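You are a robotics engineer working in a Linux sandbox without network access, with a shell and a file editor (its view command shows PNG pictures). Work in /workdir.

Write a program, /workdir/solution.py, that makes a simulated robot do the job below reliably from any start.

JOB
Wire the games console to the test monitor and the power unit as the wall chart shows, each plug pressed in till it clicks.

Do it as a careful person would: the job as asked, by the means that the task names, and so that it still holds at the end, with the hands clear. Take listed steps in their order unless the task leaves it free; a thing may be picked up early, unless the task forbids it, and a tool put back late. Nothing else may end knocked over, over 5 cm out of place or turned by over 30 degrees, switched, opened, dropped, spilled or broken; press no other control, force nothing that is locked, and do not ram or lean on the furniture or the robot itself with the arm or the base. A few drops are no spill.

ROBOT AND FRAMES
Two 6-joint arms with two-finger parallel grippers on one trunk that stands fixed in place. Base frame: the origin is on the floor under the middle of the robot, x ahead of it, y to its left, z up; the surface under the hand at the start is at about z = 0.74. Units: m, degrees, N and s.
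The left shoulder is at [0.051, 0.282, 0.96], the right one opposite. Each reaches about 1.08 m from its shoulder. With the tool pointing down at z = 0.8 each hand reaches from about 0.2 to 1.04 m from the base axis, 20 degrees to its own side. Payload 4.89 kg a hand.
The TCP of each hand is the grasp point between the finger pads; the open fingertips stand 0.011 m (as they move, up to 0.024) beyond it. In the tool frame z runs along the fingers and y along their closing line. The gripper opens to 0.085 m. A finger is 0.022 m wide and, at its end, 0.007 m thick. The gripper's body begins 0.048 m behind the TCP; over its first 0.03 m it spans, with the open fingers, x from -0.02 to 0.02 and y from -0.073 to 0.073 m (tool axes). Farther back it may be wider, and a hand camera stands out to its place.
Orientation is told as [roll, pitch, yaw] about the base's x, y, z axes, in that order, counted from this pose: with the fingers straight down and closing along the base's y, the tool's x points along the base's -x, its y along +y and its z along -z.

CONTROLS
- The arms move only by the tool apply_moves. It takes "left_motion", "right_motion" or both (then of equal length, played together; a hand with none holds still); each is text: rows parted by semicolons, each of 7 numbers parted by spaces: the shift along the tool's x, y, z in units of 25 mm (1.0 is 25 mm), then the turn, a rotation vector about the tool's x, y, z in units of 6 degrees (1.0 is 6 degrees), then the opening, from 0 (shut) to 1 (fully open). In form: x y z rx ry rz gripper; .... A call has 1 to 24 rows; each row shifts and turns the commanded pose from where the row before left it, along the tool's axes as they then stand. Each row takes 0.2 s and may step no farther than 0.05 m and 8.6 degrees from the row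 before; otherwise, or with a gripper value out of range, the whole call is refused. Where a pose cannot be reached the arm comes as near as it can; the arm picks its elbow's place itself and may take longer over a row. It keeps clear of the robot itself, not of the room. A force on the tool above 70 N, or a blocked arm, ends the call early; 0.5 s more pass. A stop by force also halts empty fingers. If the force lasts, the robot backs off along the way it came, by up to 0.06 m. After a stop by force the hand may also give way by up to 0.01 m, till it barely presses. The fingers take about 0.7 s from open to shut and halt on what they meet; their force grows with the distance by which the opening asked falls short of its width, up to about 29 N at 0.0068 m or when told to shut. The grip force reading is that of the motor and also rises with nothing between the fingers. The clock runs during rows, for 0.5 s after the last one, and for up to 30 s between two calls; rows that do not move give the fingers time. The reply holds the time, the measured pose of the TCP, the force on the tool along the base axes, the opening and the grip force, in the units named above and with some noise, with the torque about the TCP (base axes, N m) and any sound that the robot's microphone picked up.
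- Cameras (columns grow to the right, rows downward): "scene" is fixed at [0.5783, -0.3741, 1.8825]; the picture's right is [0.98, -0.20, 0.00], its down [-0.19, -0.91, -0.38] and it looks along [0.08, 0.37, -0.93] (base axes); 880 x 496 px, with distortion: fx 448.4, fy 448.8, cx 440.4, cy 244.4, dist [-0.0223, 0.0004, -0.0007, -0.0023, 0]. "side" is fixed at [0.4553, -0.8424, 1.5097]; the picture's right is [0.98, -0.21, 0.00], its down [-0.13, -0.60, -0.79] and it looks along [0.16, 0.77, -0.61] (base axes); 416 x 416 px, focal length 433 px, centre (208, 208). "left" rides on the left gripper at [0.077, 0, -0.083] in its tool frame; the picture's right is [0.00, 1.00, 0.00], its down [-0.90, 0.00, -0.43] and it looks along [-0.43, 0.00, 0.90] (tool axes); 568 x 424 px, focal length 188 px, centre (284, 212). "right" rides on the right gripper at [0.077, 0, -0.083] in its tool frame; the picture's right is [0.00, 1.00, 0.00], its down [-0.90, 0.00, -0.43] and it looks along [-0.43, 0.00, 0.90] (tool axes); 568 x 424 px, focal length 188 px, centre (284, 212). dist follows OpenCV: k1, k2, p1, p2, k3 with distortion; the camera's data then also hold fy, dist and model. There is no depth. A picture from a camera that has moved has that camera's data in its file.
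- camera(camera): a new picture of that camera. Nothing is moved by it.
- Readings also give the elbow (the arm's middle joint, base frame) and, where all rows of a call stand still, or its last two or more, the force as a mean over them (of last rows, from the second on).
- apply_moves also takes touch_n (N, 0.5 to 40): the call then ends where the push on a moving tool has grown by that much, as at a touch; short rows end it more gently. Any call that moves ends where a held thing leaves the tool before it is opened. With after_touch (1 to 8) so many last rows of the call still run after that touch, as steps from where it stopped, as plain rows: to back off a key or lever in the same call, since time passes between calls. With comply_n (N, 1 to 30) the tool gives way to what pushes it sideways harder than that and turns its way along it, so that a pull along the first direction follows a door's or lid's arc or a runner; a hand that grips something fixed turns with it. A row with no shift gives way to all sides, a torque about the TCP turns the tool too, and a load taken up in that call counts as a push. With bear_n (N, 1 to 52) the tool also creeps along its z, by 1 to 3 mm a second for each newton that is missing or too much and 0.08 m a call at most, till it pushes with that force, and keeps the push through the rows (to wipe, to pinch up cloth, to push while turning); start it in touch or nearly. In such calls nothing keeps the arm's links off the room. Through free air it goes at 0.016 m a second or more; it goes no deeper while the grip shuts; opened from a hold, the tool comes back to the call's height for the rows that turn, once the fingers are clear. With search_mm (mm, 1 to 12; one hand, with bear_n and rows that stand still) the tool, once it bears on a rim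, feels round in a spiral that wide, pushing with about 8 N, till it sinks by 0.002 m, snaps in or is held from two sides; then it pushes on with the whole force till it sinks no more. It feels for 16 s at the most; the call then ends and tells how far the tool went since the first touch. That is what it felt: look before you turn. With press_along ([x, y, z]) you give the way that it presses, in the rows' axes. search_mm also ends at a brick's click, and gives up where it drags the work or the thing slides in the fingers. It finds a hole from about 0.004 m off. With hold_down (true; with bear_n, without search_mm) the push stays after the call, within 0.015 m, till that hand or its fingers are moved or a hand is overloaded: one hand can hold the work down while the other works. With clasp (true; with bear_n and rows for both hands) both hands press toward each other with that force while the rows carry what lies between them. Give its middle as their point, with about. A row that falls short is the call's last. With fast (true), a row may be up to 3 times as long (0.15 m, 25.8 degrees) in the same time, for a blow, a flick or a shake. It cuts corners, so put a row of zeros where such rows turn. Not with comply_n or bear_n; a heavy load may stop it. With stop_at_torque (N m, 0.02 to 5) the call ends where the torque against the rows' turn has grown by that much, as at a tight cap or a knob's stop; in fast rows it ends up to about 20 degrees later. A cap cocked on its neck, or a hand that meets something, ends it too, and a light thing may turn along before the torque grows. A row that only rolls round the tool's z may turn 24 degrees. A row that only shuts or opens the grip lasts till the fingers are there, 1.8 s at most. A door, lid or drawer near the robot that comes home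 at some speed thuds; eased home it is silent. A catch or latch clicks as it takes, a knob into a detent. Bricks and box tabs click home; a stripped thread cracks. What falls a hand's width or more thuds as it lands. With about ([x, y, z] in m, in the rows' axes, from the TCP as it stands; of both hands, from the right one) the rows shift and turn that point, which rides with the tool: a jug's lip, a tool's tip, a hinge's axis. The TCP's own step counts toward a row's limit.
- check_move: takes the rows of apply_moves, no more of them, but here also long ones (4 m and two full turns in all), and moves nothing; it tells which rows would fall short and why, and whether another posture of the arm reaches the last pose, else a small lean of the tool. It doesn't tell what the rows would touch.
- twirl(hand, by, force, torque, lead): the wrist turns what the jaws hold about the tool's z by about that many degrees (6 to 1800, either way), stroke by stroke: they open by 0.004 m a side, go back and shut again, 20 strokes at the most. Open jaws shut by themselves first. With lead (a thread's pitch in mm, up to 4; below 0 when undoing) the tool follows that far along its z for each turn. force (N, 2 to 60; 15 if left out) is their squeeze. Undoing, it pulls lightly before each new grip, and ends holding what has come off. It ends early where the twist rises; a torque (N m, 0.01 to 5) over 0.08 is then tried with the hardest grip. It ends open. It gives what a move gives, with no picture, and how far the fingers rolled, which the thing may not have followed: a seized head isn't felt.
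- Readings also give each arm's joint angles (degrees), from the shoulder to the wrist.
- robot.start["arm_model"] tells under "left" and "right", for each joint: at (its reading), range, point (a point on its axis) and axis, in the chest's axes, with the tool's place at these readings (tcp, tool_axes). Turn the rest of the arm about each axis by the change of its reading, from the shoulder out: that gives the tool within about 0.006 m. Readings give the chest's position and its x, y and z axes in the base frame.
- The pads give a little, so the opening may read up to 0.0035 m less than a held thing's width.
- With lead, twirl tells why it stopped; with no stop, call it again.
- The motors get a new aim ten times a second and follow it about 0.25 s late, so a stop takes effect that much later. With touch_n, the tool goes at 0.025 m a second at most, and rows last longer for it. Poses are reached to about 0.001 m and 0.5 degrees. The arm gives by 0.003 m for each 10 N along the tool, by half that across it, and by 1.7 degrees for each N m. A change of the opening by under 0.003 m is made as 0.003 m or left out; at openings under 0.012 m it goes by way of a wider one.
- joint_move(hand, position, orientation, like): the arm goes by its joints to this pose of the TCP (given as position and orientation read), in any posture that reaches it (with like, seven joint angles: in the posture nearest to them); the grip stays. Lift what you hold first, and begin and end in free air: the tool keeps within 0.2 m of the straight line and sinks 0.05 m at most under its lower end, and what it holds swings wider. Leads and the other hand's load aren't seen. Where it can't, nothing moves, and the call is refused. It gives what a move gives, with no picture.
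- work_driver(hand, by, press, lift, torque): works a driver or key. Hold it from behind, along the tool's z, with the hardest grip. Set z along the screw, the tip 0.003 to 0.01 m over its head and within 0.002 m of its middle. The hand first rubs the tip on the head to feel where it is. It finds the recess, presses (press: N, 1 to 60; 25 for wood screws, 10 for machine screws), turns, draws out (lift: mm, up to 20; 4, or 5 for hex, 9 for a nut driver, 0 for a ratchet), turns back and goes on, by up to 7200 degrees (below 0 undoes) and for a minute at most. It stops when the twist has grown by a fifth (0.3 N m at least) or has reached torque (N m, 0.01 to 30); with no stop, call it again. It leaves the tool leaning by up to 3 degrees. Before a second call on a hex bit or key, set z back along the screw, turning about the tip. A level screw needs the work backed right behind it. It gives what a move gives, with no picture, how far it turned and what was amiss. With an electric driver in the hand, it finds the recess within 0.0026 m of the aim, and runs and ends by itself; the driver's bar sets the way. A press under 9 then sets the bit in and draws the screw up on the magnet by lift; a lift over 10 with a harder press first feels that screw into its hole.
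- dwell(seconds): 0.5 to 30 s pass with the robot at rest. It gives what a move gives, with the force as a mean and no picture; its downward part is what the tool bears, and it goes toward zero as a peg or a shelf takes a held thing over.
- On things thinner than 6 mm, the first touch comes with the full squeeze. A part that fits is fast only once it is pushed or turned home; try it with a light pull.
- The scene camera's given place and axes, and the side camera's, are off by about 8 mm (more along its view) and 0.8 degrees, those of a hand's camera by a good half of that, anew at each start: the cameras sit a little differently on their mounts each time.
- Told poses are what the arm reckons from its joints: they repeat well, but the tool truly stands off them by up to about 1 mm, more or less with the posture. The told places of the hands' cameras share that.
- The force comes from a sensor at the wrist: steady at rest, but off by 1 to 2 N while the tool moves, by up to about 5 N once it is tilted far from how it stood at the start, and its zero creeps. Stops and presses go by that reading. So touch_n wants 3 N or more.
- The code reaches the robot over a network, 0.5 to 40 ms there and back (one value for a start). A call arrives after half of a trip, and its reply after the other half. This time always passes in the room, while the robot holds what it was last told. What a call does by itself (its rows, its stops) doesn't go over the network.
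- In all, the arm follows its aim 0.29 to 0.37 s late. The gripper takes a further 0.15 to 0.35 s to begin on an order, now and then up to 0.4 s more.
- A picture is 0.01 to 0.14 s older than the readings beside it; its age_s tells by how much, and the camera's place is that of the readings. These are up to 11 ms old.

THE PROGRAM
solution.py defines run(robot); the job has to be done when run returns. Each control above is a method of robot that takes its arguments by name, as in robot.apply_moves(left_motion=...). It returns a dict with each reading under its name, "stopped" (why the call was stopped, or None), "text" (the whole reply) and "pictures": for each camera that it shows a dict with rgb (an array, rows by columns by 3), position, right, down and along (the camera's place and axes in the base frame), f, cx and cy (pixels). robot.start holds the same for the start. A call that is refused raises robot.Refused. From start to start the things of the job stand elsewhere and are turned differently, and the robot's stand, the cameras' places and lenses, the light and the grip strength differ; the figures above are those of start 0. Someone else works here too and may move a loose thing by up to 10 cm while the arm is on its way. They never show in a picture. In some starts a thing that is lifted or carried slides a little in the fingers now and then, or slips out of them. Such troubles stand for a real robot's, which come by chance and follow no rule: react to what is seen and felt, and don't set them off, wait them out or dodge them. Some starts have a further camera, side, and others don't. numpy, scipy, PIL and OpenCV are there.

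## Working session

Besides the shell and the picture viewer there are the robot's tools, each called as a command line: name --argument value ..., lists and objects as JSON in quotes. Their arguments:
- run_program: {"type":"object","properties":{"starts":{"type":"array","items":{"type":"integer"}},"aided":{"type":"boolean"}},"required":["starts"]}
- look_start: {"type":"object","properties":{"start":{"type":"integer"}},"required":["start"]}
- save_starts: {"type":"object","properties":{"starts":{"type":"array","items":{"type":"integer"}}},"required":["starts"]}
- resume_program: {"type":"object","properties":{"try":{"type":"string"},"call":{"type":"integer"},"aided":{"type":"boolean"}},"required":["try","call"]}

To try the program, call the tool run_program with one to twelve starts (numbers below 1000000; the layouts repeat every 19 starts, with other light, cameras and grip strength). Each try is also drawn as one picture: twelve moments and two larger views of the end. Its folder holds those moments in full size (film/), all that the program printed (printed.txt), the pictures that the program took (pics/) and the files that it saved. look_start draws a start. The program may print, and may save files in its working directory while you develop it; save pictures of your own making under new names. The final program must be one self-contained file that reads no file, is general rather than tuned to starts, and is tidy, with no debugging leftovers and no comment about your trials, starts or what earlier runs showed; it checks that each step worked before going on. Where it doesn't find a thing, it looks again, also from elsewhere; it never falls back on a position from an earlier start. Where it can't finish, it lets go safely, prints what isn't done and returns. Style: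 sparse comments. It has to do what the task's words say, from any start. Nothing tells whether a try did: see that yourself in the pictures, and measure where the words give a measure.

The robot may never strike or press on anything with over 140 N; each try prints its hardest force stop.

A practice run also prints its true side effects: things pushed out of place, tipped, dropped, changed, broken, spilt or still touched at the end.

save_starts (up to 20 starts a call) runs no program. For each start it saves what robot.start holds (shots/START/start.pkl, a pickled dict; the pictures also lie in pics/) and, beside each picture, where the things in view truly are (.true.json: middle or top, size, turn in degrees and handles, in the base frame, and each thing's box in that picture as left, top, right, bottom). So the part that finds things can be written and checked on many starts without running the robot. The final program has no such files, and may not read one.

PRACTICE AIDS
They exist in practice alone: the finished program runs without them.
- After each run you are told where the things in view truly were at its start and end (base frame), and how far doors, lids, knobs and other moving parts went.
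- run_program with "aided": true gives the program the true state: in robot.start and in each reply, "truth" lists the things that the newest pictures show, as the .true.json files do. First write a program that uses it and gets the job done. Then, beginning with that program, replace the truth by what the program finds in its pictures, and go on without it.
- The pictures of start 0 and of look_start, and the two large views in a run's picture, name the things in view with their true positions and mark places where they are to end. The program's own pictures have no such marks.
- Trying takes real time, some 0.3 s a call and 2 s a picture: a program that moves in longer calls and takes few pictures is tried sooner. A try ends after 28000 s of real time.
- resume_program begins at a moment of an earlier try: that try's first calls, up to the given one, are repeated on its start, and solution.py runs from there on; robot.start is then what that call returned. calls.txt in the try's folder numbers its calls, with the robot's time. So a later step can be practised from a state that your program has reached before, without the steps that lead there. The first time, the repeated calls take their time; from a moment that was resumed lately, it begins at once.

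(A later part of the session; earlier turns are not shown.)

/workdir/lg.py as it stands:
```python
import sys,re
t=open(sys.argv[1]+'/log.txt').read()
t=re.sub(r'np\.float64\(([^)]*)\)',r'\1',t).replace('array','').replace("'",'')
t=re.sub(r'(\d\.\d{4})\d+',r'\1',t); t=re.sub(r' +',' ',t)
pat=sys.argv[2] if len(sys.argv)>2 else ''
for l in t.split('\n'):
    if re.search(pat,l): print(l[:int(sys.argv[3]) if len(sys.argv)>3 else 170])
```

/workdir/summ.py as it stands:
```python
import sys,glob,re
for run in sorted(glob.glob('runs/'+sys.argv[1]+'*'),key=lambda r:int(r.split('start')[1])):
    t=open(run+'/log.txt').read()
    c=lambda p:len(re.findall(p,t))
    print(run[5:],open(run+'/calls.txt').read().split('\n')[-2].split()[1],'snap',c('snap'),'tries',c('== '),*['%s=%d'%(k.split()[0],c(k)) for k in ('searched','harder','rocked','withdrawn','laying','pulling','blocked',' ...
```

run_program --starts '[12,14,16,37,19,20,24,21,23,25,26,27]' --aided true

```text
start 12: the program ran to its end; ended at 822 s after 469 calls; force stops 0; side effects: none; picture: runs/026_start12/film.png
truly, at the start (base frame, m): yellow phono lead middle [0.702, -0.063, 0.743]; yellow phono plug middle [0.7, 0.197, 0.746], turned -180.0 degrees; yellow phono plug middle [0.704, -0.324, 0.746], turned -180.0 degrees; white phono lead middle [0.585, -0.021, 0.744]; white phono plug middle [0.564, 0.235, 0.746], turned -179.0 degrees; white phono plug middle [0.621, -0.275, 0.746], turned -167.0 degrees; red phono lead middle [0.54, 0.0, 0.743]; red phono plug middle [0.601, 0.251, 0.746], turned 165.0 degrees; red phono plug middle [0.486, -0.254, 0.746], turned 168.0 degrees; grey supply lead middle [0.617, -0.077, 0.744]; grey supply plug middle [0.567, 0.179, 0.753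], turned -163.0 degrees; grey supply plug middle [0.635, -0.336, 0.746], turned -179.0 degrees; grey supply lead middle [0.611, -0.121, 0.743]; grey supply plug middle [0.598, 0.14, 0.746], turned -172.0 degrees; grey supply plug middle [0.614, -0.381, 0.746], turned -177.0 degrees
truly, at the end (base frame, m): yellow phono lead middle [0.678, 0.096, 0.753]; yellow phono plug middle [0.791, 0.261, 0.778], turned 90.0 degrees; yellow phono plug middle [0.791, -0.051, 0.778], turned -90.0 degrees; white phono lead middle [0.691, 0.037, 0.758]; white phono plug middle [0.791, 0.219, 0.778], turned 91.0 degrees; white phono plug middle [0.791, -0.094, 0.778], turned -89.0 degrees; red phono lead middle [0.68, 0.021, 0.755]; red phono plug middle [0.791, 0.177, 0.778], turned 91.0 degrees; red phono plug middle [0.791, -0.135, 0.778], turned -90.0 degrees; grey supply lead middle [0.713, -0.12, 0.759]; grey supply plug middle [0.791, 0.076, 0.778], turned 92.0 degrees; grey supply plug middle [0.792, -0.323, 0.778], turned -91.0 degrees; grey supply lead middle [0.712, -0.24, 0.76]; grey supply plug middle [0.792, -0.205, 0.778], turned 89.0 degrees; grey supply plug middle [0.792, -0.396, 0.778], turned 90.0 degrees; duster middle [0.61, -0.745, 0.762], its own corners [[0.583, -0.8, 0.741], [0.496, -0.725, 0.741], [0.63, -0.771, 0.792], [0.699, -0.816, 0.743]], 20% lying open
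All ten plugs clicked home.

start 14: the program ran to its end; ended at 879 s after 477 calls; force stops 0; side effects: none; picture: runs/026_start14/film.png
truly, at the start (base frame, m): yellow phono lead middle [0.661, 0.018, 0.743]; yellow phono plug middle [0.694, 0.275, 0.746], turned 172.0 degrees; yellow phono plug middle [0.598, -0.233, 0.746], turned 160.0 degrees; white phono lead middle [0.614, -0.052, 0.743]; white phono plug middle [0.631, 0.205, 0.746], turned 170.0 degrees; white phono plug middle [0.57, -0.305, 0.746], turned 168.0 degrees; red phono lead middle [0.567, 0.016, 0.743]; red phono plug middle [0.572, 0.274, 0.746], turned 179.0 degrees; red phono plug middle [0.53, -0.238, 0.746], turned 170.0 degrees; grey supply lead middle [0.641, -0.105, 0.743]; grey supply plug middle [0.633, 0.152, 0.746], turned 177.0 degrees; grey supply plug middle [0.635, -0.362, 0.746], turned 177.0 degrees; grey supply lead middle [0.573, -0.186, 0.743]; grey supply plug middle [0.525, 0.064, 0.746], turned 179.0 degrees; grey supply plug middle [0.632, -0.438, 0.746], turned -164.0 degrees; power unit middle [0.848, -0.333, 0.773], turned -88.0 degrees
truly, at the end (base frame, m): yellow phono lead middle [0.676, 0.097, 0.756]; yellow phono plug middle [0.791, 0.255, 0.778], turned 90.0 degrees; yellow phono plug middle [0.791, -0.042, 0.778], turned -90.0 degrees; white phono lead middle [0.675, 0.06, 0.756]; white phono plug middle [0.79, 0.213, 0.778], turned 90.0 degrees; white phono plug middle [0.791, -0.084, 0.778], turned -90.0 degrees; red phono lead middle [0.676, 0.028, 0.756]; red phono plug middle [0.79, 0.171, 0.778], turned 90.0 degrees; red phono plug middle [0.791, -0.126, 0.778], turned -91.0 degrees; grey supply lead middle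 [0.698, -0.108, 0.754]; grey supply plug middle [0.789, 0.071, 0.778], turned 90.0 degrees; grey supply plug middle [0.792, -0.294, 0.778], turned -91.0 degrees; grey supply lead middle [0.66, -0.278, 0.755]; grey supply plug middle [0.792, -0.196, 0.778], turned 89.0 degrees; grey supply plug middle [0.792, -0.366, 0.778], turned -90.0 degrees; duster middle [0.61, -0.745, 0.762], its own corners [[0.583, -0.799, 0.741], [0.497, -0.725, 0.741], [0.63, -0.771, 0.792], [0.699, -0.816, 0.743]], 20% lying open
All ten plugs clicked home.

start 16: the program ran to its end; ended at 834 s after 463 calls; force stops 0; side effects: none; picture: runs/026_start16/film.png
truly, at the start (base frame, m): yellow phono lead middle [0.638, -0.026, 0.743]; yellow phono plug middle [0.603, 0.233, 0.746], turned -173.0 degrees; yellow phono plug middle [0.676, -0.284, 0.746], turned -172.0 degrees; white phono lead middle [0.606, -0.175, 0.743]; white phono plug middle [0.558, 0.081, 0.746], turned -168.0 degrees; white phono plug middle [0.673, -0.427, 0.746], turned -163.0 degrees; red phono lead middle [0.456, -0.08, 0.743]; red phono plug middle [0.472, 0.18, 0.746], turned 177.0 degrees; red phono plug middle [0.444, -0.34, 0.746], turned 177.0 degrees; grey supply lead middle [0.662, -0.191, 0.743]; grey supply plug middle [0.702, 0.066, 0.746], turned 172.0 degrees; grey supply plug middle [0.627, -0.448, 0.746], turned 178.0 degrees; grey supply lead middle [0.504, -0.133, 0.743]; grey supply plug middle [0.522, 0.128, 0.746], turned 177.0 degrees; grey supply plug middle [0.49, -0.394, 0.746], turned 177.0 degrees; test monitor middle [0.83, -0.185, 0.864], turned -96.0 degrees
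truly, at the end (base frame, m): yellow phono lead middle [0.668, -0.008, 0.769]; yellow phono plug middle [0.741, 0.195, 0.778], turned 91.0 degrees; yellow phono plug middle [0.741, -0.108, 0.778], turned -89.0 degrees; white phono lead middle [0.644, -0.029, 0.759]; white phono plug middle [0.741, 0.154, 0.778], turned 91.0 degrees; white phono plug middle [0.741, -0.149, 0.778], turned -90.0 degrees; red phono lead middle [0.631, -0.022, 0.755]; red phono plug middle [0.741, 0.112, 0.778], turned 90.0 degrees; red phono plug middle [0.741, -0.191, 0.778], turned -91.0 degrees; grey supply lead middle [0.662, -0.283, 0.758]; grey supply plug middle [0.742, -0.261, 0.778], turned 88.0 degrees; grey supply plug middle [0.742, -0.448, 0.778], turned -91.0 degrees; grey supply lead middle [0.661, -0.181, 0.763]; grey supply plug middle [0.742, 0.011, 0.778], turned 91.0 degrees; grey supply plug middle [0.742, -0.376, 0.778], turned -91.0 degrees; duster middle [0.56, -0.795, 0.762], its own corners [[0.533, -0.849, 0.741], [0.447, -0.775, 0.741], [0.581, -0.821, 0.792], [0.649, -0.866, 0.743]], 20% lying open
All ten plugs clicked home.

start 37: the program ran to its end; ended at 961 s after 519 calls; force stops 0; side effects: none; picture: runs/026_start37/film.png
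truly, at the start (base frame, m): yellow phono lead middle [0.633, 0.072, 0.743]; yellow phono plug middle [0.694, 0.324, 0.746], turned 170.0 degrees; yellow phono plug middle [0.572, -0.179, 0.746], turned 174.0 degrees; white phono lead middle [0.58, 0.034, 0.743]; white phono plug middle [0.518, 0.287, 0.746], turned -168.0 degrees; white phono plug middle [0.642, -0.219, 0.746], turned -168.0 degrees; red phono lead middle [0.527, -0.008, 0.743]; red phono plug middle [0.582, 0.245, 0.746], turned 165.0 degrees; red phono plug middle [0.485, -0.265, 0.746], turned 169.0 degrees; grey supply lead middle [0.693, -0.016, 0.743]; grey supply plug middle [0.705, 0.245, 0.746], turned 178.0 degrees; grey supply plug middle [0.684, -0.277, 0.746], turned 178.0 degrees; grey supply lead middle [0.539, -0.07, 0.743]; grey supply plug middle [0.626, 0.175, 0.746], turned 155.0 degrees; grey supply plug middle [0.488, -0.326, 0.746], turned 169.0 degrees; games console middle [0.84, 0.206, 0.802], turned -93.0 degrees
truly, at the end (base frame, m): yellow phono lead middle [0.648, 0.113, 0.758]; yellow phono plug middle [0.741, 0.297, 0.778], turned 90.0 degrees; yellow phono plug middle [0.741, 0.0, 0.778], turned -88.0 degrees; white phono lead middle [0.628, 0.098, 0.755]; white phono plug middle [0.741, 0.255, 0.778], turned 90.0 degrees; white phono plug middle [0.741, -0.041, 0.778], turned -90.0 degrees; red phono lead middle [0.634, 0.091, 0.755]; red phono plug middle [0.741, 0.213, 0.778], turned 90.0 degrees; red phono plug middle [0.741, -0.083, 0.778], turned -91.0 degrees; grey supply lead middle [0.679, -0.163, 0.764]; grey supply plug middle [0.742, -0.153, 0.778], turned 87.0 degrees; grey supply plug middle [0.731, -0.342, 0.778], turned 83.0 degrees;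 grey supply lead middle [0.667, -0.07, 0.77]; grey supply plug middle [0.742, 0.114, 0.778], turned 89.0 degrees; grey supply plug middle [0.739, -0.271, 0.778], turned -96.0 degrees; duster middle [0.56, -0.695, 0.762], its own corners [[0.533, -0.75, 0.741], [0.446, -0.675, 0.741], [0.58, -0.721, 0.792], [0.649, -0.766, 0.743]], 20% lying open
All ten plugs clicked home.

start 19: the program ran to its end; ended at 1902 s after 1026 calls; force stops 0; side effects: none; picture: runs/026_start19/film.png
truly, at the start (base frame, m): yellow phono lead middle [0.664, 0.064, 0.743]; yellow phono plug middle [0.64, 0.323, 0.746], turned -175.0 degrees; yellow phono plug middle [0.688, -0.196, 0.746], turned -175.0 degrees; white phono lead middle [0.6, -0.061, 0.743]; white phono plug middle [0.629, 0.197, 0.746], turned 176.0 degrees; white phono plug middle [0.55, -0.315, 0.746], turned 168.0 degrees; red phono lead middle [0.517, -0.018, 0.743]; red phono plug middle [0.565, 0.237, 0.746], turned 166.0 degrees; red phono plug middle [0.477, -0.276, 0.746], turned 170.0 degrees; grey supply lead middle [0.659, -0.13, 0.743]; grey supply plug middle [0.639, 0.131, 0.746], turned -174.0 degrees; grey supply plug middle [0.678, -0.391, 0.746], turned -176.0 degrees; grey supply lead middle [0.595, -0.138, 0.743]; grey supply plug middle [0.569, 0.12, 0.746], turned 179.0 degrees; grey supply plug middle [0.635, -0.396, 0.746], turned -180.0 degrees; games console middle [0.872, 0.216, 0.802], turned -84.0 degrees
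truly, at the end (base frame, m): yellow phono lead middle [0.688, 0.131, 0.755]; yellow phono plug middle [0.791, 0.307, 0.778], turned 90.0 degrees; yellow phono plug middle [0.791, 0.014, 0.778], turned -89.0 degrees; white phono lead middle [0.697, 0.083, 0.756]; white phono plug middle [0.791, 0.265, 0.778], turned 90.0 degrees; white phono plug middle [0.791, -0.028, 0.778], turned -89.0 degrees; red phono lead middle [0.684, 0.086, 0.756]; red phono plug middle [0.791, 0.223, 0.778], turned 90.0 degrees; red phono plug middle [0.791, -0.07, 0.778], turned -90.0 degrees; grey supply lead middle [0.701, -0.056, 0.759]; grey supply plug middle [0.792, 0.123, 0.778], turned 91.0 degrees; grey supply plug middle [0.792, -0.257, 0.778], turned -91.0 degrees; grey supply lead middle [0.635, -0.265, 0.749]; grey supply plug middle [0.792, -0.14, 0.778], turned 90.0 degrees; grey supply plug middle [0.657, -0.494, 0.746], turned -159.0 degrees; duster middle [0.61, -0.695, 0.762], its own corners [[0.583, -0.75, 0.741], [0.496, -0.675, 0.741], [0.63, -0.721, 0.792], [0.699, -0.766, 0.743]], 20% lying open
dev time cap

start 20: the program ran to its end; ended at 844 s after 458 calls; force stops 0; side effects: none; picture: runs/026_start20/film.png
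truly, at the start (base frame, m): yellow phono lead middle [0.71, 0.119, 0.743]; yellow phono plug middle [0.719, 0.379, 0.746], turned 178.0 degrees; yellow phono plug middle [0.7, -0.142, 0.746], turned 178.0 degrees; white phono lead middle [0.663, -0.022, 0.743]; white phono plug middle [0.629, 0.23, 0.746], turned 177.0 degrees; white phono plug middle [0.717, -0.273, 0.746], turned -170.0 degrees; red phono lead middle [0.577, 0.009, 0.743]; red phono plug middle [0.525, 0.264, 0.746], turned -168.0 degrees; red phono plug middle [0.633, -0.245, 0.746], turned -167.0 degrees; grey supply lead middle [0.657, -0.087, 0.743]; grey supply plug middle [0.619, 0.165, 0.746], turned 177.0 degrees; grey supply plug middle [0.699, -0.342, 0.746], turned -174.0 degrees; grey supply lead middle [0.641, -0.048, 0.743]; grey supply plug middle [0.681, 0.211, 0.746], turned 173.0 degrees; grey supply plug middle [0.603, -0.307, 0.746], turned 173.0 degrees; power unit middle [0.856, -0.227, 0.773], turned -91.0 degrees
truly, at the end (base frame, m): yellow phono lead middle [0.698, 0.167, 0.757]; yellow phono plug middle [0.791, 0.351, 0.778], turned 89.0 degrees; yellow phono plug middle [0.791, 0.068, 0.778], turned -88.0 degrees; white phono lead middle [0.685, 0.165, 0.754]; white phono plug middle [0.791, 0.309, 0.778], turned 90.0 degrees; white phono plug middle [0.791, 0.026, 0.778], turned -90.0 degrees; red phono lead middle [0.697, 0.095, 0.767]; red phono plug middle [0.791, 0.267, 0.778], turned -88.0 degrees; red phono plug middle [0.791, -0.016, 0.778], turned -90.0 degrees; grey supply lead middle [0.69, -0.118, 0.761]; grey supply plug middle [0.792, -0.085, 0.778], turned 88.0 degrees; grey supply plug middle [0.791, -0.262, 0.778], turned -90.0 degrees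; grey supply lead middle [0.691, -0.013, 0.755]; grey supply plug middle [0.792, 0.167, 0.778], turned 91.0 degrees; grey supply plug middle [0.792, -0.19, 0.778], turned -91.0 degrees; duster middle [0.61, -0.645, 0.762], its own corners [[0.583, -0.7, 0.741], [0.496, -0.625, 0.741], [0.63, -0.671, 0.792], [0.699, -0.716, 0.743]], 20% lying open
All ten plugs clicked home.

start 24: the program ran to its end; ended at 858 s after 459 calls; force stops 0; side effects: none; picture: runs/026_start24/film.png
truly, at the start (base frame, m): yellow phono lead middle [0.756, -0.051, 0.743]; yellow phono plug middle [0.756, 0.209, 0.746], turned -180.0 degrees; yellow phono plug middle [0.757, -0.312, 0.746], turned -180.0 degrees; white phono lead middle [0.781, 0.018, 0.743]; white phono plug middle [0.78, 0.278, 0.746], turned -180.0 degrees; white phono plug middle [0.784, -0.243, 0.746], turned -180.0 degrees; red phono lead middle [0.641, -0.015, 0.743]; red phono plug middle [0.606, 0.243, 0.746], turned -172.0 degrees; red phono plug middle [0.679, -0.273, 0.746], turned -172.0 degrees; grey supply lead middle [0.703, -0.11, 0.743]; grey supply plug middle [0.681, 0.151, 0.746], turned -175.0 degrees; grey supply plug middle [0.727, -0.37, 0.746], turned -175.0 degrees; grey supply lead middle [0.557, -0.044, 0.743]; grey supply plug middle [0.531, 0.216, 0.746], turned -174.0 degrees; grey supply plug middle [0.586, -0.303, 0.746], turned -174.0 degrees; power unit middle [0.918, -0.338, 0.773], turned -96.0 degrees
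truly, at the end (base frame, m): yellow phono lead middle [0.724, 0.113, 0.755]; yellow phono plug middle [0.841, 0.252, 0.778], turned 89.0 degrees; yellow phono plug middle [0.841, -0.028, 0.778], turned -90.0 degrees; white phono lead middle [0.724, 0.062, 0.756]; white phono plug middle [0.841, 0.21, 0.778], turned 90.0 degrees; white phono plug middle [0.841, -0.07, 0.778], turned -90.0 degrees; red phono lead middle [0.723, 0.024, 0.757]; red phono plug middle [0.841, 0.168, 0.778], turned 90.0 degrees; red phono plug middle [0.841, -0.112, 0.778], turned -90.0 degrees; grey supply lead middle [0.754, -0.211, 0.764]; grey supply plug middle [0.842, -0.182, 0.778], turned 89.0 degrees; grey supply plug middle [0.838, -0.372, 0.778], turned 87.0 degrees; grey supply lead middle [0.746, -0.114, 0.764]; grey supply plug middle [0.842, 0.068, 0.778], turned 91.0 degrees; grey supply plug middle [0.841, -0.3, 0.778], turned -93.0 degrees; duster middle [0.66, -0.745, 0.762], its own corners [[0.633, -0.8, 0.741], [0.546, -0.725, 0.741], [0.68, -0.771, 0.792], [0.749, -0.816, 0.743]], 20% lying open
All ten plugs clicked home.

start 21: the program ran to its end; ended at 864 s after 458 calls; force stops 0; side effects: none; picture: runs/026_start21/film.png
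truly, at the start (base frame, m): yellow phono lead middle [0.638, 0.13, 0.743]; yellow phono plug middle [0.574, 0.382, 0.746], turned -164.0 degrees; yellow phono plug middle [0.702, -0.124, 0.746], turned -166.0 degrees; white phono lead middle [0.727, -0.071, 0.743]; white phono plug middle [0.726, 0.19, 0.746], turned 180.0 degrees; white phono plug middle [0.73, -0.331, 0.746], turned -180.0 degrees; red phono lead middle [0.533, 0.053, 0.743]; red phono plug middle [0.587, 0.306, 0.746], turned 171.0 degrees; red phono plug middle [0.498, -0.199, 0.746], turned -175.0 degrees; grey supply lead middle [0.748, -0.01, 0.743]; grey supply plug middle [0.73, 0.251, 0.746], turned -175.0 degrees; grey supply plug middle [0.769, -0.27, 0.746], turned -176.0 degrees; grey supply lead middle [0.533, -0.026, 0.743]; grey supply plug middle [0.533, 0.228, 0.746], turned 169.0 degrees; grey supply plug middle [0.524, -0.284, 0.746], turned 173.0 degrees; test monitor middle [0.871, -0.024, 0.864], turned -88.0 degrees
truly, at the end (base frame, m): yellow phono lead middle [0.674, 0.198, 0.755]; yellow phono plug middle [0.791, 0.353, 0.778], turned 90.0 degrees; yellow phono plug middle [0.791, 0.055, 0.778], turned -90.0 degrees; white phono lead middle [0.681, 0.146, 0.755]; white phono plug middle [0.791, 0.311, 0.778], turned 89.0 degrees; white phono plug middle [0.791, 0.013, 0.778], turned -90.0 degrees; red phono lead middle [0.676, 0.124, 0.757]; red phono plug middle [0.791, 0.269, 0.778], turned 90.0 degrees; red phono plug middle [0.791, -0.028, 0.778], turned -90.0 degrees; grey supply lead middle [0.705, -0.02, 0.754]; grey supply plug middle [0.792, 0.169, 0.778], turned 91.0 degrees; grey supply plug middle [0.792, -0.214, 0.778], turned -91.0 degrees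; grey supply lead middle [0.661, -0.189, 0.756]; grey supply plug middle [0.792, -0.098, 0.778], turned 90.0 degrees; grey supply plug middle [0.792, -0.286, 0.778], turned -90.0 degrees; duster middle [0.61, -0.645, 0.762], its own corners [[0.583, -0.7, 0.741], [0.496, -0.625, 0.741], [0.63, -0.671, 0.792], [0.699, -0.716, 0.743]], 20% lying open
All ten plugs clicked home.

start 23: the program ran to its end; ended at 860 s after 466 calls; force stops 0; side effects: none; picture: runs/026_start23/film.png
truly, at the start (base frame, m): yellow phono lead middle [0.775, -0.062, 0.742]; yellow phono plug middle [0.773, 0.198, 0.746], turned -180.0 degrees; yellow phono plug middle [0.776, -0.323, 0.746], turned -179.0 degrees; white phono lead middle [0.556, -0.025, 0.744]; white phono plug middle [0.553, 0.235, 0.746], turned -179.0 degrees; white phono plug middle [0.579, -0.285, 0.746], turned -177.0 degrees; red phono lead middle [0.518, 0.012, 0.743]; red phono plug middle [0.521, 0.273, 0.746], turned 180.0 degrees; red phono plug middle [0.517, -0.248, 0.746], turned 178.0 degrees; grey supply lead middle [0.581, -0.066, 0.743]; grey supply plug middle [0.648, 0.183, 0.746], turned 165.0 degrees; grey supply plug middle [0.513, -0.314, 0.746], turned 167.0 degrees; grey supply lead middle [0.594, -0.149, 0.743]; grey supply plug middle [0.643, 0.107, 0.746], turned 169.0 degrees; grey supply plug middle [0.546, -0.405, 0.746], turned 170.0 degrees; test monitor middle [0.873, -0.131, 0.865], turned -95.0 degrees
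truly, at the end (base frame, m): yellow phono lead middle [0.718, 0.039, 0.756]; yellow phono plug middle [0.791, 0.237, 0.778], turned -4.0 degrees; yellow phono plug middle [0.791, -0.055, 0.778], turned -88.0 degrees; white phono lead middle [0.686, 0.019, 0.759]; white phono plug middle [0.791, 0.195, 0.779], turned 90.0 degrees; white phono plug middle [0.791, -0.096, 0.778], turned -90.0 degrees; red phono lead middle [0.677, 0.009, 0.755]; red phono plug middle [0.791, 0.153, 0.778], turned 90.0 degrees; red phono plug middle [0.791, -0.138, 0.778], turned -90.0 degrees; grey supply lead middle [0.698, -0.126, 0.754]; grey supply plug middle [0.792, 0.052, 0.778], turned 91.0 degrees; grey supply plug middle [0.792, -0.314, 0.778], turned -91.0 degrees; grey supply lead middle [0.697, -0.236, 0.758]; grey supply plug middle [0.792, -0.208, 0.778], turned 89.0 degrees; grey supply plug middle [0.791, -0.386, 0.778], turned -91.0 degrees; duster middle [0.61, -0.745, 0.762], its own corners [[0.583, -0.8, 0.741], [0.496, -0.725, 0.741], [0.63, -0.771, 0.792], [0.699, -0.816, 0.743]], 20% lying open
All ten plugs clicked home.

start 25: the program ran to its end; ended at 848 s after 468 calls; force stops 0; side effects: none; picture: runs/026_start25/film.png
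truly, at the start (base frame, m): yellow phono lead middle [0.71, 0.095, 0.743]; yellow phono plug middle [0.707, 0.355, 0.746], turned -179.0 degrees; yellow phono plug middle [0.712, -0.166, 0.746], turned -179.0 degrees; white phono lead middle [0.588, 0.036, 0.743]; white phono plug middle [0.58, 0.296, 0.746], turned -178.0 degrees; white phono plug middle [0.596, -0.224, 0.746], turned 180.0 degrees; red phono lead middle [0.554, 0.103, 0.743]; red phono plug middle [0.54, 0.361, 0.746], turned -177.0 degrees; red phono plug middle [0.582, -0.152, 0.746], turned -164.0 degrees; grey supply lead middle [0.633, -0.052, 0.743]; grey supply plug middle [0.658, 0.208, 0.746], turned 175.0 degrees; grey supply plug middle [0.612, -0.312, 0.746], turned 175.0 degrees; grey supply lead middle [0.565, -0.013, 0.744]; grey supply plug middle [0.62, 0.225, 0.746], turned 142.0 degrees; grey supply plug middle [0.583, -0.273, 0.746], turned -177.0 degrees; games console middle [0.873, 0.264, 0.802], turned -84.0 degrees
truly, at the end (base frame, m): yellow phono lead middle [0.72, 0.153, 0.759]; yellow phono plug middle [0.791, 0.358, 0.778], turned 46.0 degrees; yellow phono plug middle [0.791, 0.06, 0.778], turned -88.0 degrees; white phono lead middle [0.68, 0.151, 0.757]; white phono plug middle [0.791, 0.316, 0.778], turned 91.0 degrees; white phono plug middle [0.791, 0.019, 0.778], turned -90.0 degrees; red phono lead middle [0.676, 0.136, 0.755]; red phono plug middle [0.791, 0.274, 0.778], turned 90.0 degrees; red phono plug middle [0.79, -0.024, 0.778], turned -89.0 degrees; grey supply lead middle [0.713, -0.107, 0.76]; grey supply plug middle [0.792, -0.093, 0.778], turned 87.0 degrees; grey supply plug middle [0.792, -0.276, 0.778], turned -92.0 degrees; grey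 supply lead middle [0.708, -0.005, 0.762]; grey supply plug middle [0.792, 0.174, 0.778], turned 91.0 degrees; grey supply plug middle [0.792, -0.204, 0.778], turned -91.0 degrees; duster middle [0.61, -0.645, 0.762], its own corners [[0.583, -0.7, 0.741], [0.496, -0.625, 0.741], [0.63, -0.671, 0.792], [0.699, -0.716, 0.743]], 20% lying open
All ten plugs clicked home.

start 26: the program ran to its end; ended at 812 s after 445 calls; force stops 0; side effects: none; picture: runs/026_start26/film.png
truly, at the start (base frame, m): yellow phono lead middle [0.765, 0.063, 0.743]; yellow phono plug middle [0.743, 0.322, 0.746], turned -175.0 degrees; yellow phono plug middle [0.788, -0.197, 0.746], turned -175.0 degrees; white phono lead middle [0.658, -0.006, 0.743]; white phono plug middle [0.644, 0.254, 0.746], turned -177.0 degrees; white phono plug middle [0.674, -0.266, 0.746], turned -177.0 degrees; red phono lead middle [0.671, 0.107, 0.744]; red phono plug middle [0.704, 0.362, 0.746], turned 173.0 degrees; red phono plug middle [0.631, -0.147, 0.746], turned 177.0 degrees; grey supply lead middle [0.594, 0.06, 0.743]; grey supply plug middle [0.639, 0.318, 0.746], turned 171.0 degrees; grey supply plug middle [0.553, -0.198, 0.746], turned 171.0 degrees; grey supply lead middle [0.723, -0.036, 0.743]; grey supply plug middle [0.691, 0.223, 0.746], turned -173.0 degrees; grey supply plug middle [0.758, -0.295, 0.746], turned -173.0 degrees; power unit middle [0.946, -0.241, 0.773], turned -85.0 degrees
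truly, at the end (base frame, m): yellow phono lead middle [0.794, 0.159, 0.756]; yellow phono plug middle [0.841, 0.351, 0.778], turned 90.0 degrees; yellow phono plug middle [0.841, 0.065, 0.778], turned -91.0 degrees; white phono lead middle [0.742, 0.127, 0.76]; white phono plug middle [0.841, 0.309, 0.778], turned 90.0 degrees; white phono plug middle [0.84, 0.023, 0.777], turned -90.0 degrees; red phono lead middle [0.727, 0.122, 0.755]; red phono plug middle [0.841, 0.267, 0.778], turned 91.0 degrees; red phono plug middle [0.841, -0.019, 0.778], turned -90.0 degrees; grey supply lead middle [0.75, -0.016, 0.763]; grey supply plug middle [0.842, 0.167, 0.778], turned 91.0 degrees; grey supply plug middle [0.84, -0.207, 0.778], turned -89.0 degrees; grey supply lead middle [0.751, -0.122, 0.762]; grey supply plug middle [0.842, -0.089, 0.778], turned 89.0 degrees; grey supply plug middle [0.841, -0.279, 0.778], turned 91.0 degrees; duster middle [0.66, -0.645, 0.762], its own corners [[0.633, -0.7, 0.741], [0.546, -0.625, 0.741], [0.68, -0.671, 0.792], [0.749, -0.716, 0.743]], 20% lying open
All ten plugs clicked home.

start 27: the program ran to its end; ended at 892 s after 489 calls; force stops 0; side effects: none; picture: runs/026_start27/film.png
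truly, at the start (base frame, m): yellow phono lead middle [0.835, -0.022, 0.743]; yellow phono plug middle [0.801, 0.237, 0.746], turned -173.0 degrees; yellow phono plug middle [0.885, -0.278, 0.746], turned -168.0 degrees; white phono lead middle [0.797, -0.077, 0.743]; white phono plug middle [0.774, 0.183, 0.746], turned -175.0 degrees; white phono plug middle [0.822, -0.336, 0.746], turned -175.0 degrees; red phono lead middle [0.592, -0.022, 0.743]; red phono plug middle [0.594, 0.239, 0.746], turned -180.0 degrees; red phono plug middle [0.594, -0.282, 0.746], turned -180.0 degrees; grey supply lead middle [0.866, -0.085, 0.743]; grey supply plug middle [0.876, 0.176, 0.746], turned 178.0 degrees; grey supply plug middle [0.859, -0.347, 0.746], turned 180.0 degrees; grey supply lead middle [0.667, -0.191, 0.743]; grey supply plug middle [0.629, 0.068, 0.746], turned -171.0 degrees; grey supply plug middle [0.707, -0.449, 0.746], turned -171.0 degrees
truly, at the end (base frame, m): yellow phono lead middle [0.774, 0.047, 0.754]; yellow phono plug middle [0.891, 0.202, 0.778], turned 90.0 degrees; yellow phono plug middle [0.891, -0.092, 0.778], turned -90.0 degrees; white phono lead middle [0.775, 0.012, 0.756]; white phono plug middle [0.891, 0.16, 0.778], turned 90.0 degrees; white phono plug middle [0.891, -0.134, 0.778], turned -90.0 degrees; red phono lead middle [0.789, -0.061, 0.76]; red phono plug middle [0.891, 0.118, 0.778], turned 91.0 degrees; red phono plug middle [0.891, -0.176, 0.778], turned -89.0 degrees; grey supply lead middle [0.801, -0.165, 0.755]; grey supply plug middle [0.892, 0.018, 0.778], turned 91.0 degrees; grey supply plug middle [0.892, -0.355, 0.778], turned -89.0 degrees; grey supply lead middle [0.771, -0.306, 0.756]; grey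 supply plug middle [0.891, -0.245, 0.778], turned 87.0 degrees; grey supply plug middle [0.892, -0.427, 0.778], turned -90.0 degrees; duster middle [0.71, -0.795, 0.762], its own corners [[0.683, -0.85, 0.741], [0.596, -0.775, 0.741], [0.73, -0.821, 0.792], [0.799, -0.866, 0.743]], 20% lying open
All ten plugs clicked home.
```

```bash
cd /workdir; ls runs/026_start19 | grep -v truth_; python3 summ.py 026; python3 lg.py runs/026_start19 '' 200 | awk '/power unit 12 V/{f=1} f' | head -50
```

```text
calls.txt
film
film.png
log.txt
pics
printed.txt
solution.py
026_start12 821.5 snap 10 tries 10 harder=8 All ten plugs clicked home.
026_start14 878.6 snap 10 tries 13 searched=3 harder=8 rocked=1 All ten plugs clicked home.
026_start16 833.8 snap 10 tries 11 searched=2 harder=8 All ten plugs clicked home.
026_start19 1901.7 snap 9 tries 30 searched=2 harder=8 rocked=2 pulling=1 blocked=1 dev time cap
026_start20 844.2 snap 10 tries 11 searched=1 harder=10 rocked=3 All ten plugs clicked home.
026_start21 863.8 snap 10 tries 12 harder=10 rocked=1 pulling=1 All ten plugs clicked home.
026_start23 859.9 snap 10 tries 12 searched=2 harder=7 rocked=2 pulling=2 All ten plugs clicked home.
026_start24 857.8 snap 10 tries 11 harder=9 rocked=1 seek=1 All ten plugs clicked home.
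026_start25 847.9 snap 10 tries 11 searched=1 harder=6 All ten plugs clicked home.
026_start26 811.6 snap 10 tries 12 harder=9 blocked=1 All ten plugs clicked home.
026_start27 892.1 snap 10 tries 16 harder=8 rocked=1 pulling=2 blocked=1 All ten plugs clicked home.
026_start37 961.4 snap 10 tries 12 harder=9 rocked=1 All ten plugs clicked home.
[349 639s] == power unit 12 V right 0.0 by right
[352 642s] found []
[352 642s] == power unit 12 V right 0.0 by right
[355 649s] found []
[358 658s] found []
[361 663s] found []
[364 668s] found []
[368 677s] found []
[371 682s] found []
[374 687s] found []
[378 695s] found []
[381 700s] found []
[384 705s] found []
[387 710s] found []
[390 715s] found [(g, ([ 0.664, -0.022]), 92, -2.25)]
[390 715s] == power unit 12 V right 0.0 by right
[393 723s] found [(g12 V, ([ 0.663, -0.014]), 88, -1.46)]
[393 723s] neighbours 79 80 covered False
[403 739s] blocked at 0.0065 0
[406 742s] == power unit 12 V right 0.0 by right
[409 744s] found []
[412 755s] found []
[415 759s] found []
[418 764s] found []
[422 773s] found []
[425 778s] found []
[428 782s] found []
[432 790s] found []
[435 795s] found []
[438 800s] found []
[441 804s] found []
[444 809s] found [(g, ([ 0.674, -0.042]), -68, -2.24)]
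[444 809s] == power unit 12 V right 0.0 by right
[447 813s] found [(y, ([0.644, 0.056]), -62, -2.46), (r, ([0.659, 0.03 ]), 116, -2.14)]
[450 822s] found []
[453 826s] found []
[456 832s] found []
[460 841s] found []
[463 845s] found []
[466 849s] found []
[470 858s] found []
[473 862s] found []
[476 867s] found []
[479 872s] found []
[482 876s] found [(g, ([ 0.664, -0.019]), 88, -2.43)]
[482 876s] == power unit 12 V right 0.0 by right
[485 885s] found []
[488 895s] found []
[491 900s] found []
[494 905s] found []
```

```bash
cd /workdir && ls && wc -l src/*.py && cat build.sh
```

```text
build.sh
cache
dev.py
e1.py
e2.py
e3.py
ed.py
ev.py
exp_head.py
held.py
hp.py
hz.py
lay.py
lg.py
mkcache.py
mkexp.sh
mkres.py
mont.py
old
p1.py
p2.py
p3.py
p4.py
pics
presses.py
putcues.py
runs
sh.py
shots
solution.py
src
start0
summ.py
t1.py
t10.py
t11.py
t12.py
t13.py
t14.py
t15.py
t16.py
t17.py
t18.py
t2.py
t20.py
t21.py
t22.py
t23.py
t24.py
t3.py
t30.py
t31.py
t32.py
t33.py
t34.py
t35.py
t36.py
t37.py
t4.py
t5.py
t6.py
t7.py
t8.py
t9.py
tr.py
tr2.py
tr3.py
v
zoom.py
  196 src/a_base.py
  167 src/b_units.py
  270 src/c_plugs.py
  652 src/d_job.py
   46 src/dev_tail.py
 1331 total
#!/bin/bash
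cd /workdir
cat src/[a-z]_*.py src/dev_tail.py > solution.py && python3 -c "import ast;ast.parse(open('solution.py').read())"
```

```bash
cd /workdir && cat src/a_base.py
```

```text
import functools

import cv2
import numpy as np
from scipy import ndimage, optimize
from scipy.spatial.transform import Rotation

HANDS = ("left", "right")
SIDE = {"left": 1.0, "right": -1.0}
UP = np.array([0.0, 0.0, 1.0])
DOWNWARD = np.diag([-1.0, 1.0, -1.0])
TABLE = 0.74
FULL_WIDTH = 0.085
AJAR = 0.022
TIP = 0.024
GIVE = 0.0003
ARM_LENGTH, WRIST_ASIDE, WRIST_LINK, HAND_LENGTH = 0.817, 0.127, 0.1, 0.242
LENS = np.array([0.077, 0.0, -0.083])
LENS_TILT = 25.5
# Where the gripper, at most ajar, begins in its camera's picture: pixels beside and below the TCP.
GRIPPER_OUTLINE = ([0, 30, 40, 48, 85, 270], [-40, -40, -29, 7, 12, 153])


def heading(yaw):
    return np.array([np.cos(np.radians(yaw)), np.sin(np.radians(yaw)), 0.0])


def wrap(angle):
    return (angle + 180.0) % 360.0 - 180.0


def axes(angles):
    return Rotation.from_euler("xyz", angles, degrees=True).as_matrix() @ DOWNWARD


class Arm:
    """One hand: keeps the commanded pose (position; roll, pitch, yaw) and turns goals into rows."""

    def __init__(self, robot, name):
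        self.robot, self.name = robot, name
        self.reply = robot.start
        self.position, self.angles = self.reading("position"), self.reading("orientation")
        self.opening = AJAR
        self.mount = np.zeros(6)
        self.table = TABLE
        self.clicked = False
        self.shoulder = np.add(robot.start["chest position"], robot.start["arm_model"][name]["point"][0])

    def reading(self, key):
        return np.array(self.reply[f"{self.name}_{key}"], float)

    def resume(self):
        """Goes on from the measured pose."""
        turned = self.reading("orientation")
        self.position, self.angles = self.reading("position"), self.angles + wrap(turned - self.angles)

    def bearing(self, wrist):
        """The direction of the arm's plane when its wrist is at a place."""
        x, y, _ = wrist - self.shoulder
        return np.degrees(np.arctan2(y, x) + SIDE[self.name] * np.arcsin(min(1, WRIST_ASIDE / np.hypot(x, y))))

    def reaches(self, position, angles=(0, 0, 0), spare=0.005):
        fingers = axes(angles)[:, 2]
        wrist = position - HAND_LENGTH * fingers
        across = heading(self.bearing(wrist) + 90)
        link = np.cross(fingers, across)
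        span = wrist - WRIST_LINK * link / np.linalg.norm(link) - self.shoulder
        return np.linalg.norm(span - (span @ across) * across) < ARM_LENGTH - spare

    def nearest_yaw(self, position, yaw):
        """The yaw, or the nearest one that the last joint allows there."""
        middle = self.bearing(position)
        return middle + float(np.clip(wrap(yaw - middle), -165, 165))

    def rows(self, position, angles, step):
        shift, turn = position - self.position, angles - self.angles
        count = int(max(1, np.ceil(np.linalg.norm(shift) / step), np.ceil(np.abs(turn).sum() / 8.4)))
        rows = []
        for i in range(count):
            before, after = (axes(self.angles + turn * k / count) for k in (i, i + 1))
            spin = Rotation.from_matrix(before.T @ after).as_rotvec(degrees=True)
            rows.append([*(before.T @ shift / count / 0.025), *(spin / 6), self.opening / FULL_WIDTH])
        return rows

    def listen(self, reply):
        self.reply = reply
        self.clicked |= any(sound in reply["text"].partition("heard")[2] for sound in ("snap", "click"))

    def send(self, rows, **options):
        text = ";".join(" ".join(f"{v:.5f}" for v in row) for row in rows)
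        self.listen(self.robot.apply_moves(**{f"{self.name}_motion": text}, **options))
        return self.reply["stopped"]

    def move(self, position, angles=None, step=0.04, opening=None, **options):
        """Goes in a straight line; true if the goal was reached."""
        position = np.array(position, float)
        angles = self.angles if angles is None else np.array(angles, float)
        if opening is not None:
            self.opening = opening
        rows = self.rows(position, angles, step)
        for first in range(0, len(rows), 24):
            if self.send(rows[first:first + 24], **options):
                break
        self.angles = angles
        self.resume()
        if self.reply["stopped"] or np.linalg.norm(self.position - position) > 0.004 or np.abs(self.angles - angles).max() > 2.5:
            return False
        self.position, self.angles = position, angles
        return True

    def press(self, direction, force, seconds, turn=(0, 0, 0), about=(0, 0, 0), **options):
        """Creeps along a direction till it pushes with that force, meanwhile turning about a point of the tool."""
        count = round(seconds / 0.2)
        rows = [[0, 0, 0, *(np.array(turn) / 6 / count), self.opening / FULL_WIDTH]] * count
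        if np.any(about):
            options["about"] = [float(v) for v in about]
        self.send(rows, bear_n=force, press_along=[float(v) for v in axes(self.angles).T @ direction], **options)
        self.position = self.reading("position")

    def smear(self, shift, force):
        """Slides over the bench while bearing down on it."""
        rows = self.rows(self.position + shift, self.angles, 0.004)
        for first in range(0, len(rows), 24):
            if self.send(rows[first:first + 24], bear_n=force, press_along=[float(v) for v in axes(self.angles).T @ -UP]):
                break
        self.resume()

    def ease(self, direction):
        """Takes back the push that a press leaves on."""
        for _ in range(4):
            push = -self.reading("ft_force") @ direction
            if push > 2.5:
                self.move(self.position - GIVE * push * direction)
        self.rest()

    def grip(self, opening):
        self.opening = opening
        self.send([[0, 0, 0, 0, 0, 0, opening / FULL_WIDTH]])
        return float(self.reading("width"))

    def holds(self):
        return self.reading("width") > 0.0015

    def has_plug(self):
        return self.reading("width") > 0.009

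    def rest(self):
        self.listen(self.robot.dwell(seconds=0.5))
        self.resume()

    def look(self):
        self.rest()
        return View(self.robot.camera(camera=self.name)["pictures"][self.name], self.mount)

    def aim(self, lens, angles):
        """Puts the hand's camera at a place."""
        return self.move(lens - axes(angles) @ LENS, angles)

    def face(self, target, back, up, spin=0.0, yaw=0.0):
        """Looks at a target from behind and above, the camera rolled by spin, the target clear of the fingers."""
        slope = np.degrees(np.arctan2(back, up))
        turn = (Rotation.from_euler("ZYZ", [yaw, -slope, spin], degrees=True)
                * Rotation.from_euler("y", LENS_TILT - 15, degrees=True))
        return self.aim(target - back * heading(yaw) + up * UP, turn.as_euler("xyz", degrees=True))


class View:
    """A hand camera's picture; mount is the camera's shift and turn from its told place."""

    def __init__(self, picture, mount):
        self.picture = picture
        self.rgb = picture["rgb"]
        told = np.array([picture["right"], picture["down"], picture["along"]], float).T
        self.axes = told @ Rotation.from_rotvec(mount[3:]).as_matrix()
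        self.position = np.array(picture["position"], float) + told @ mount[:3]
        self.f, self.centre = picture["f"], np.array([picture["cx"], picture["cy"]])
        self.tool = told @ Rotation.from_euler("xz", [-LENS_TILT, 90], degrees=True).as_matrix().T
        self.tcp = picture["position"] - self.tool @ LENS

    def project(self, points):
        local = (points - self.position) @ self.axes
        return self.centre + self.f * local[..., :2] / np.maximum(local[..., 2:], 1e-4)

    def on_level(self, pixel, height):
        ray = self.axes @ np.append((pixel - self.centre) / self.f, 1)
        return self.position + ray * (height - self.position[2]) / ray[2]

    def sample(self, points):
        """Colours at rows x columns of points, and where neither the frame nor the gripper hides them."""
        px = self.project(points).astype(np.float32)
        u, v = px[..., 0], px[..., 1]
        colours = cv2.remap(self.rgb.astype(np.float32), u, v, cv2.INTER_LINEAR, borderMode=cv2.BORDER_REPLICATE)
        column, row = self.project(self.tcp)
        gripper = np.minimum(row + np.interp(np.abs(u - column), *GRIPPER_OUTLINE), self.rgb.shape[0] - 2)
        seen = (u > 1) & (u < self.rgb.shape[1] - 2) & (v > 1) & (v < gripper)
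        return colours, seen
```

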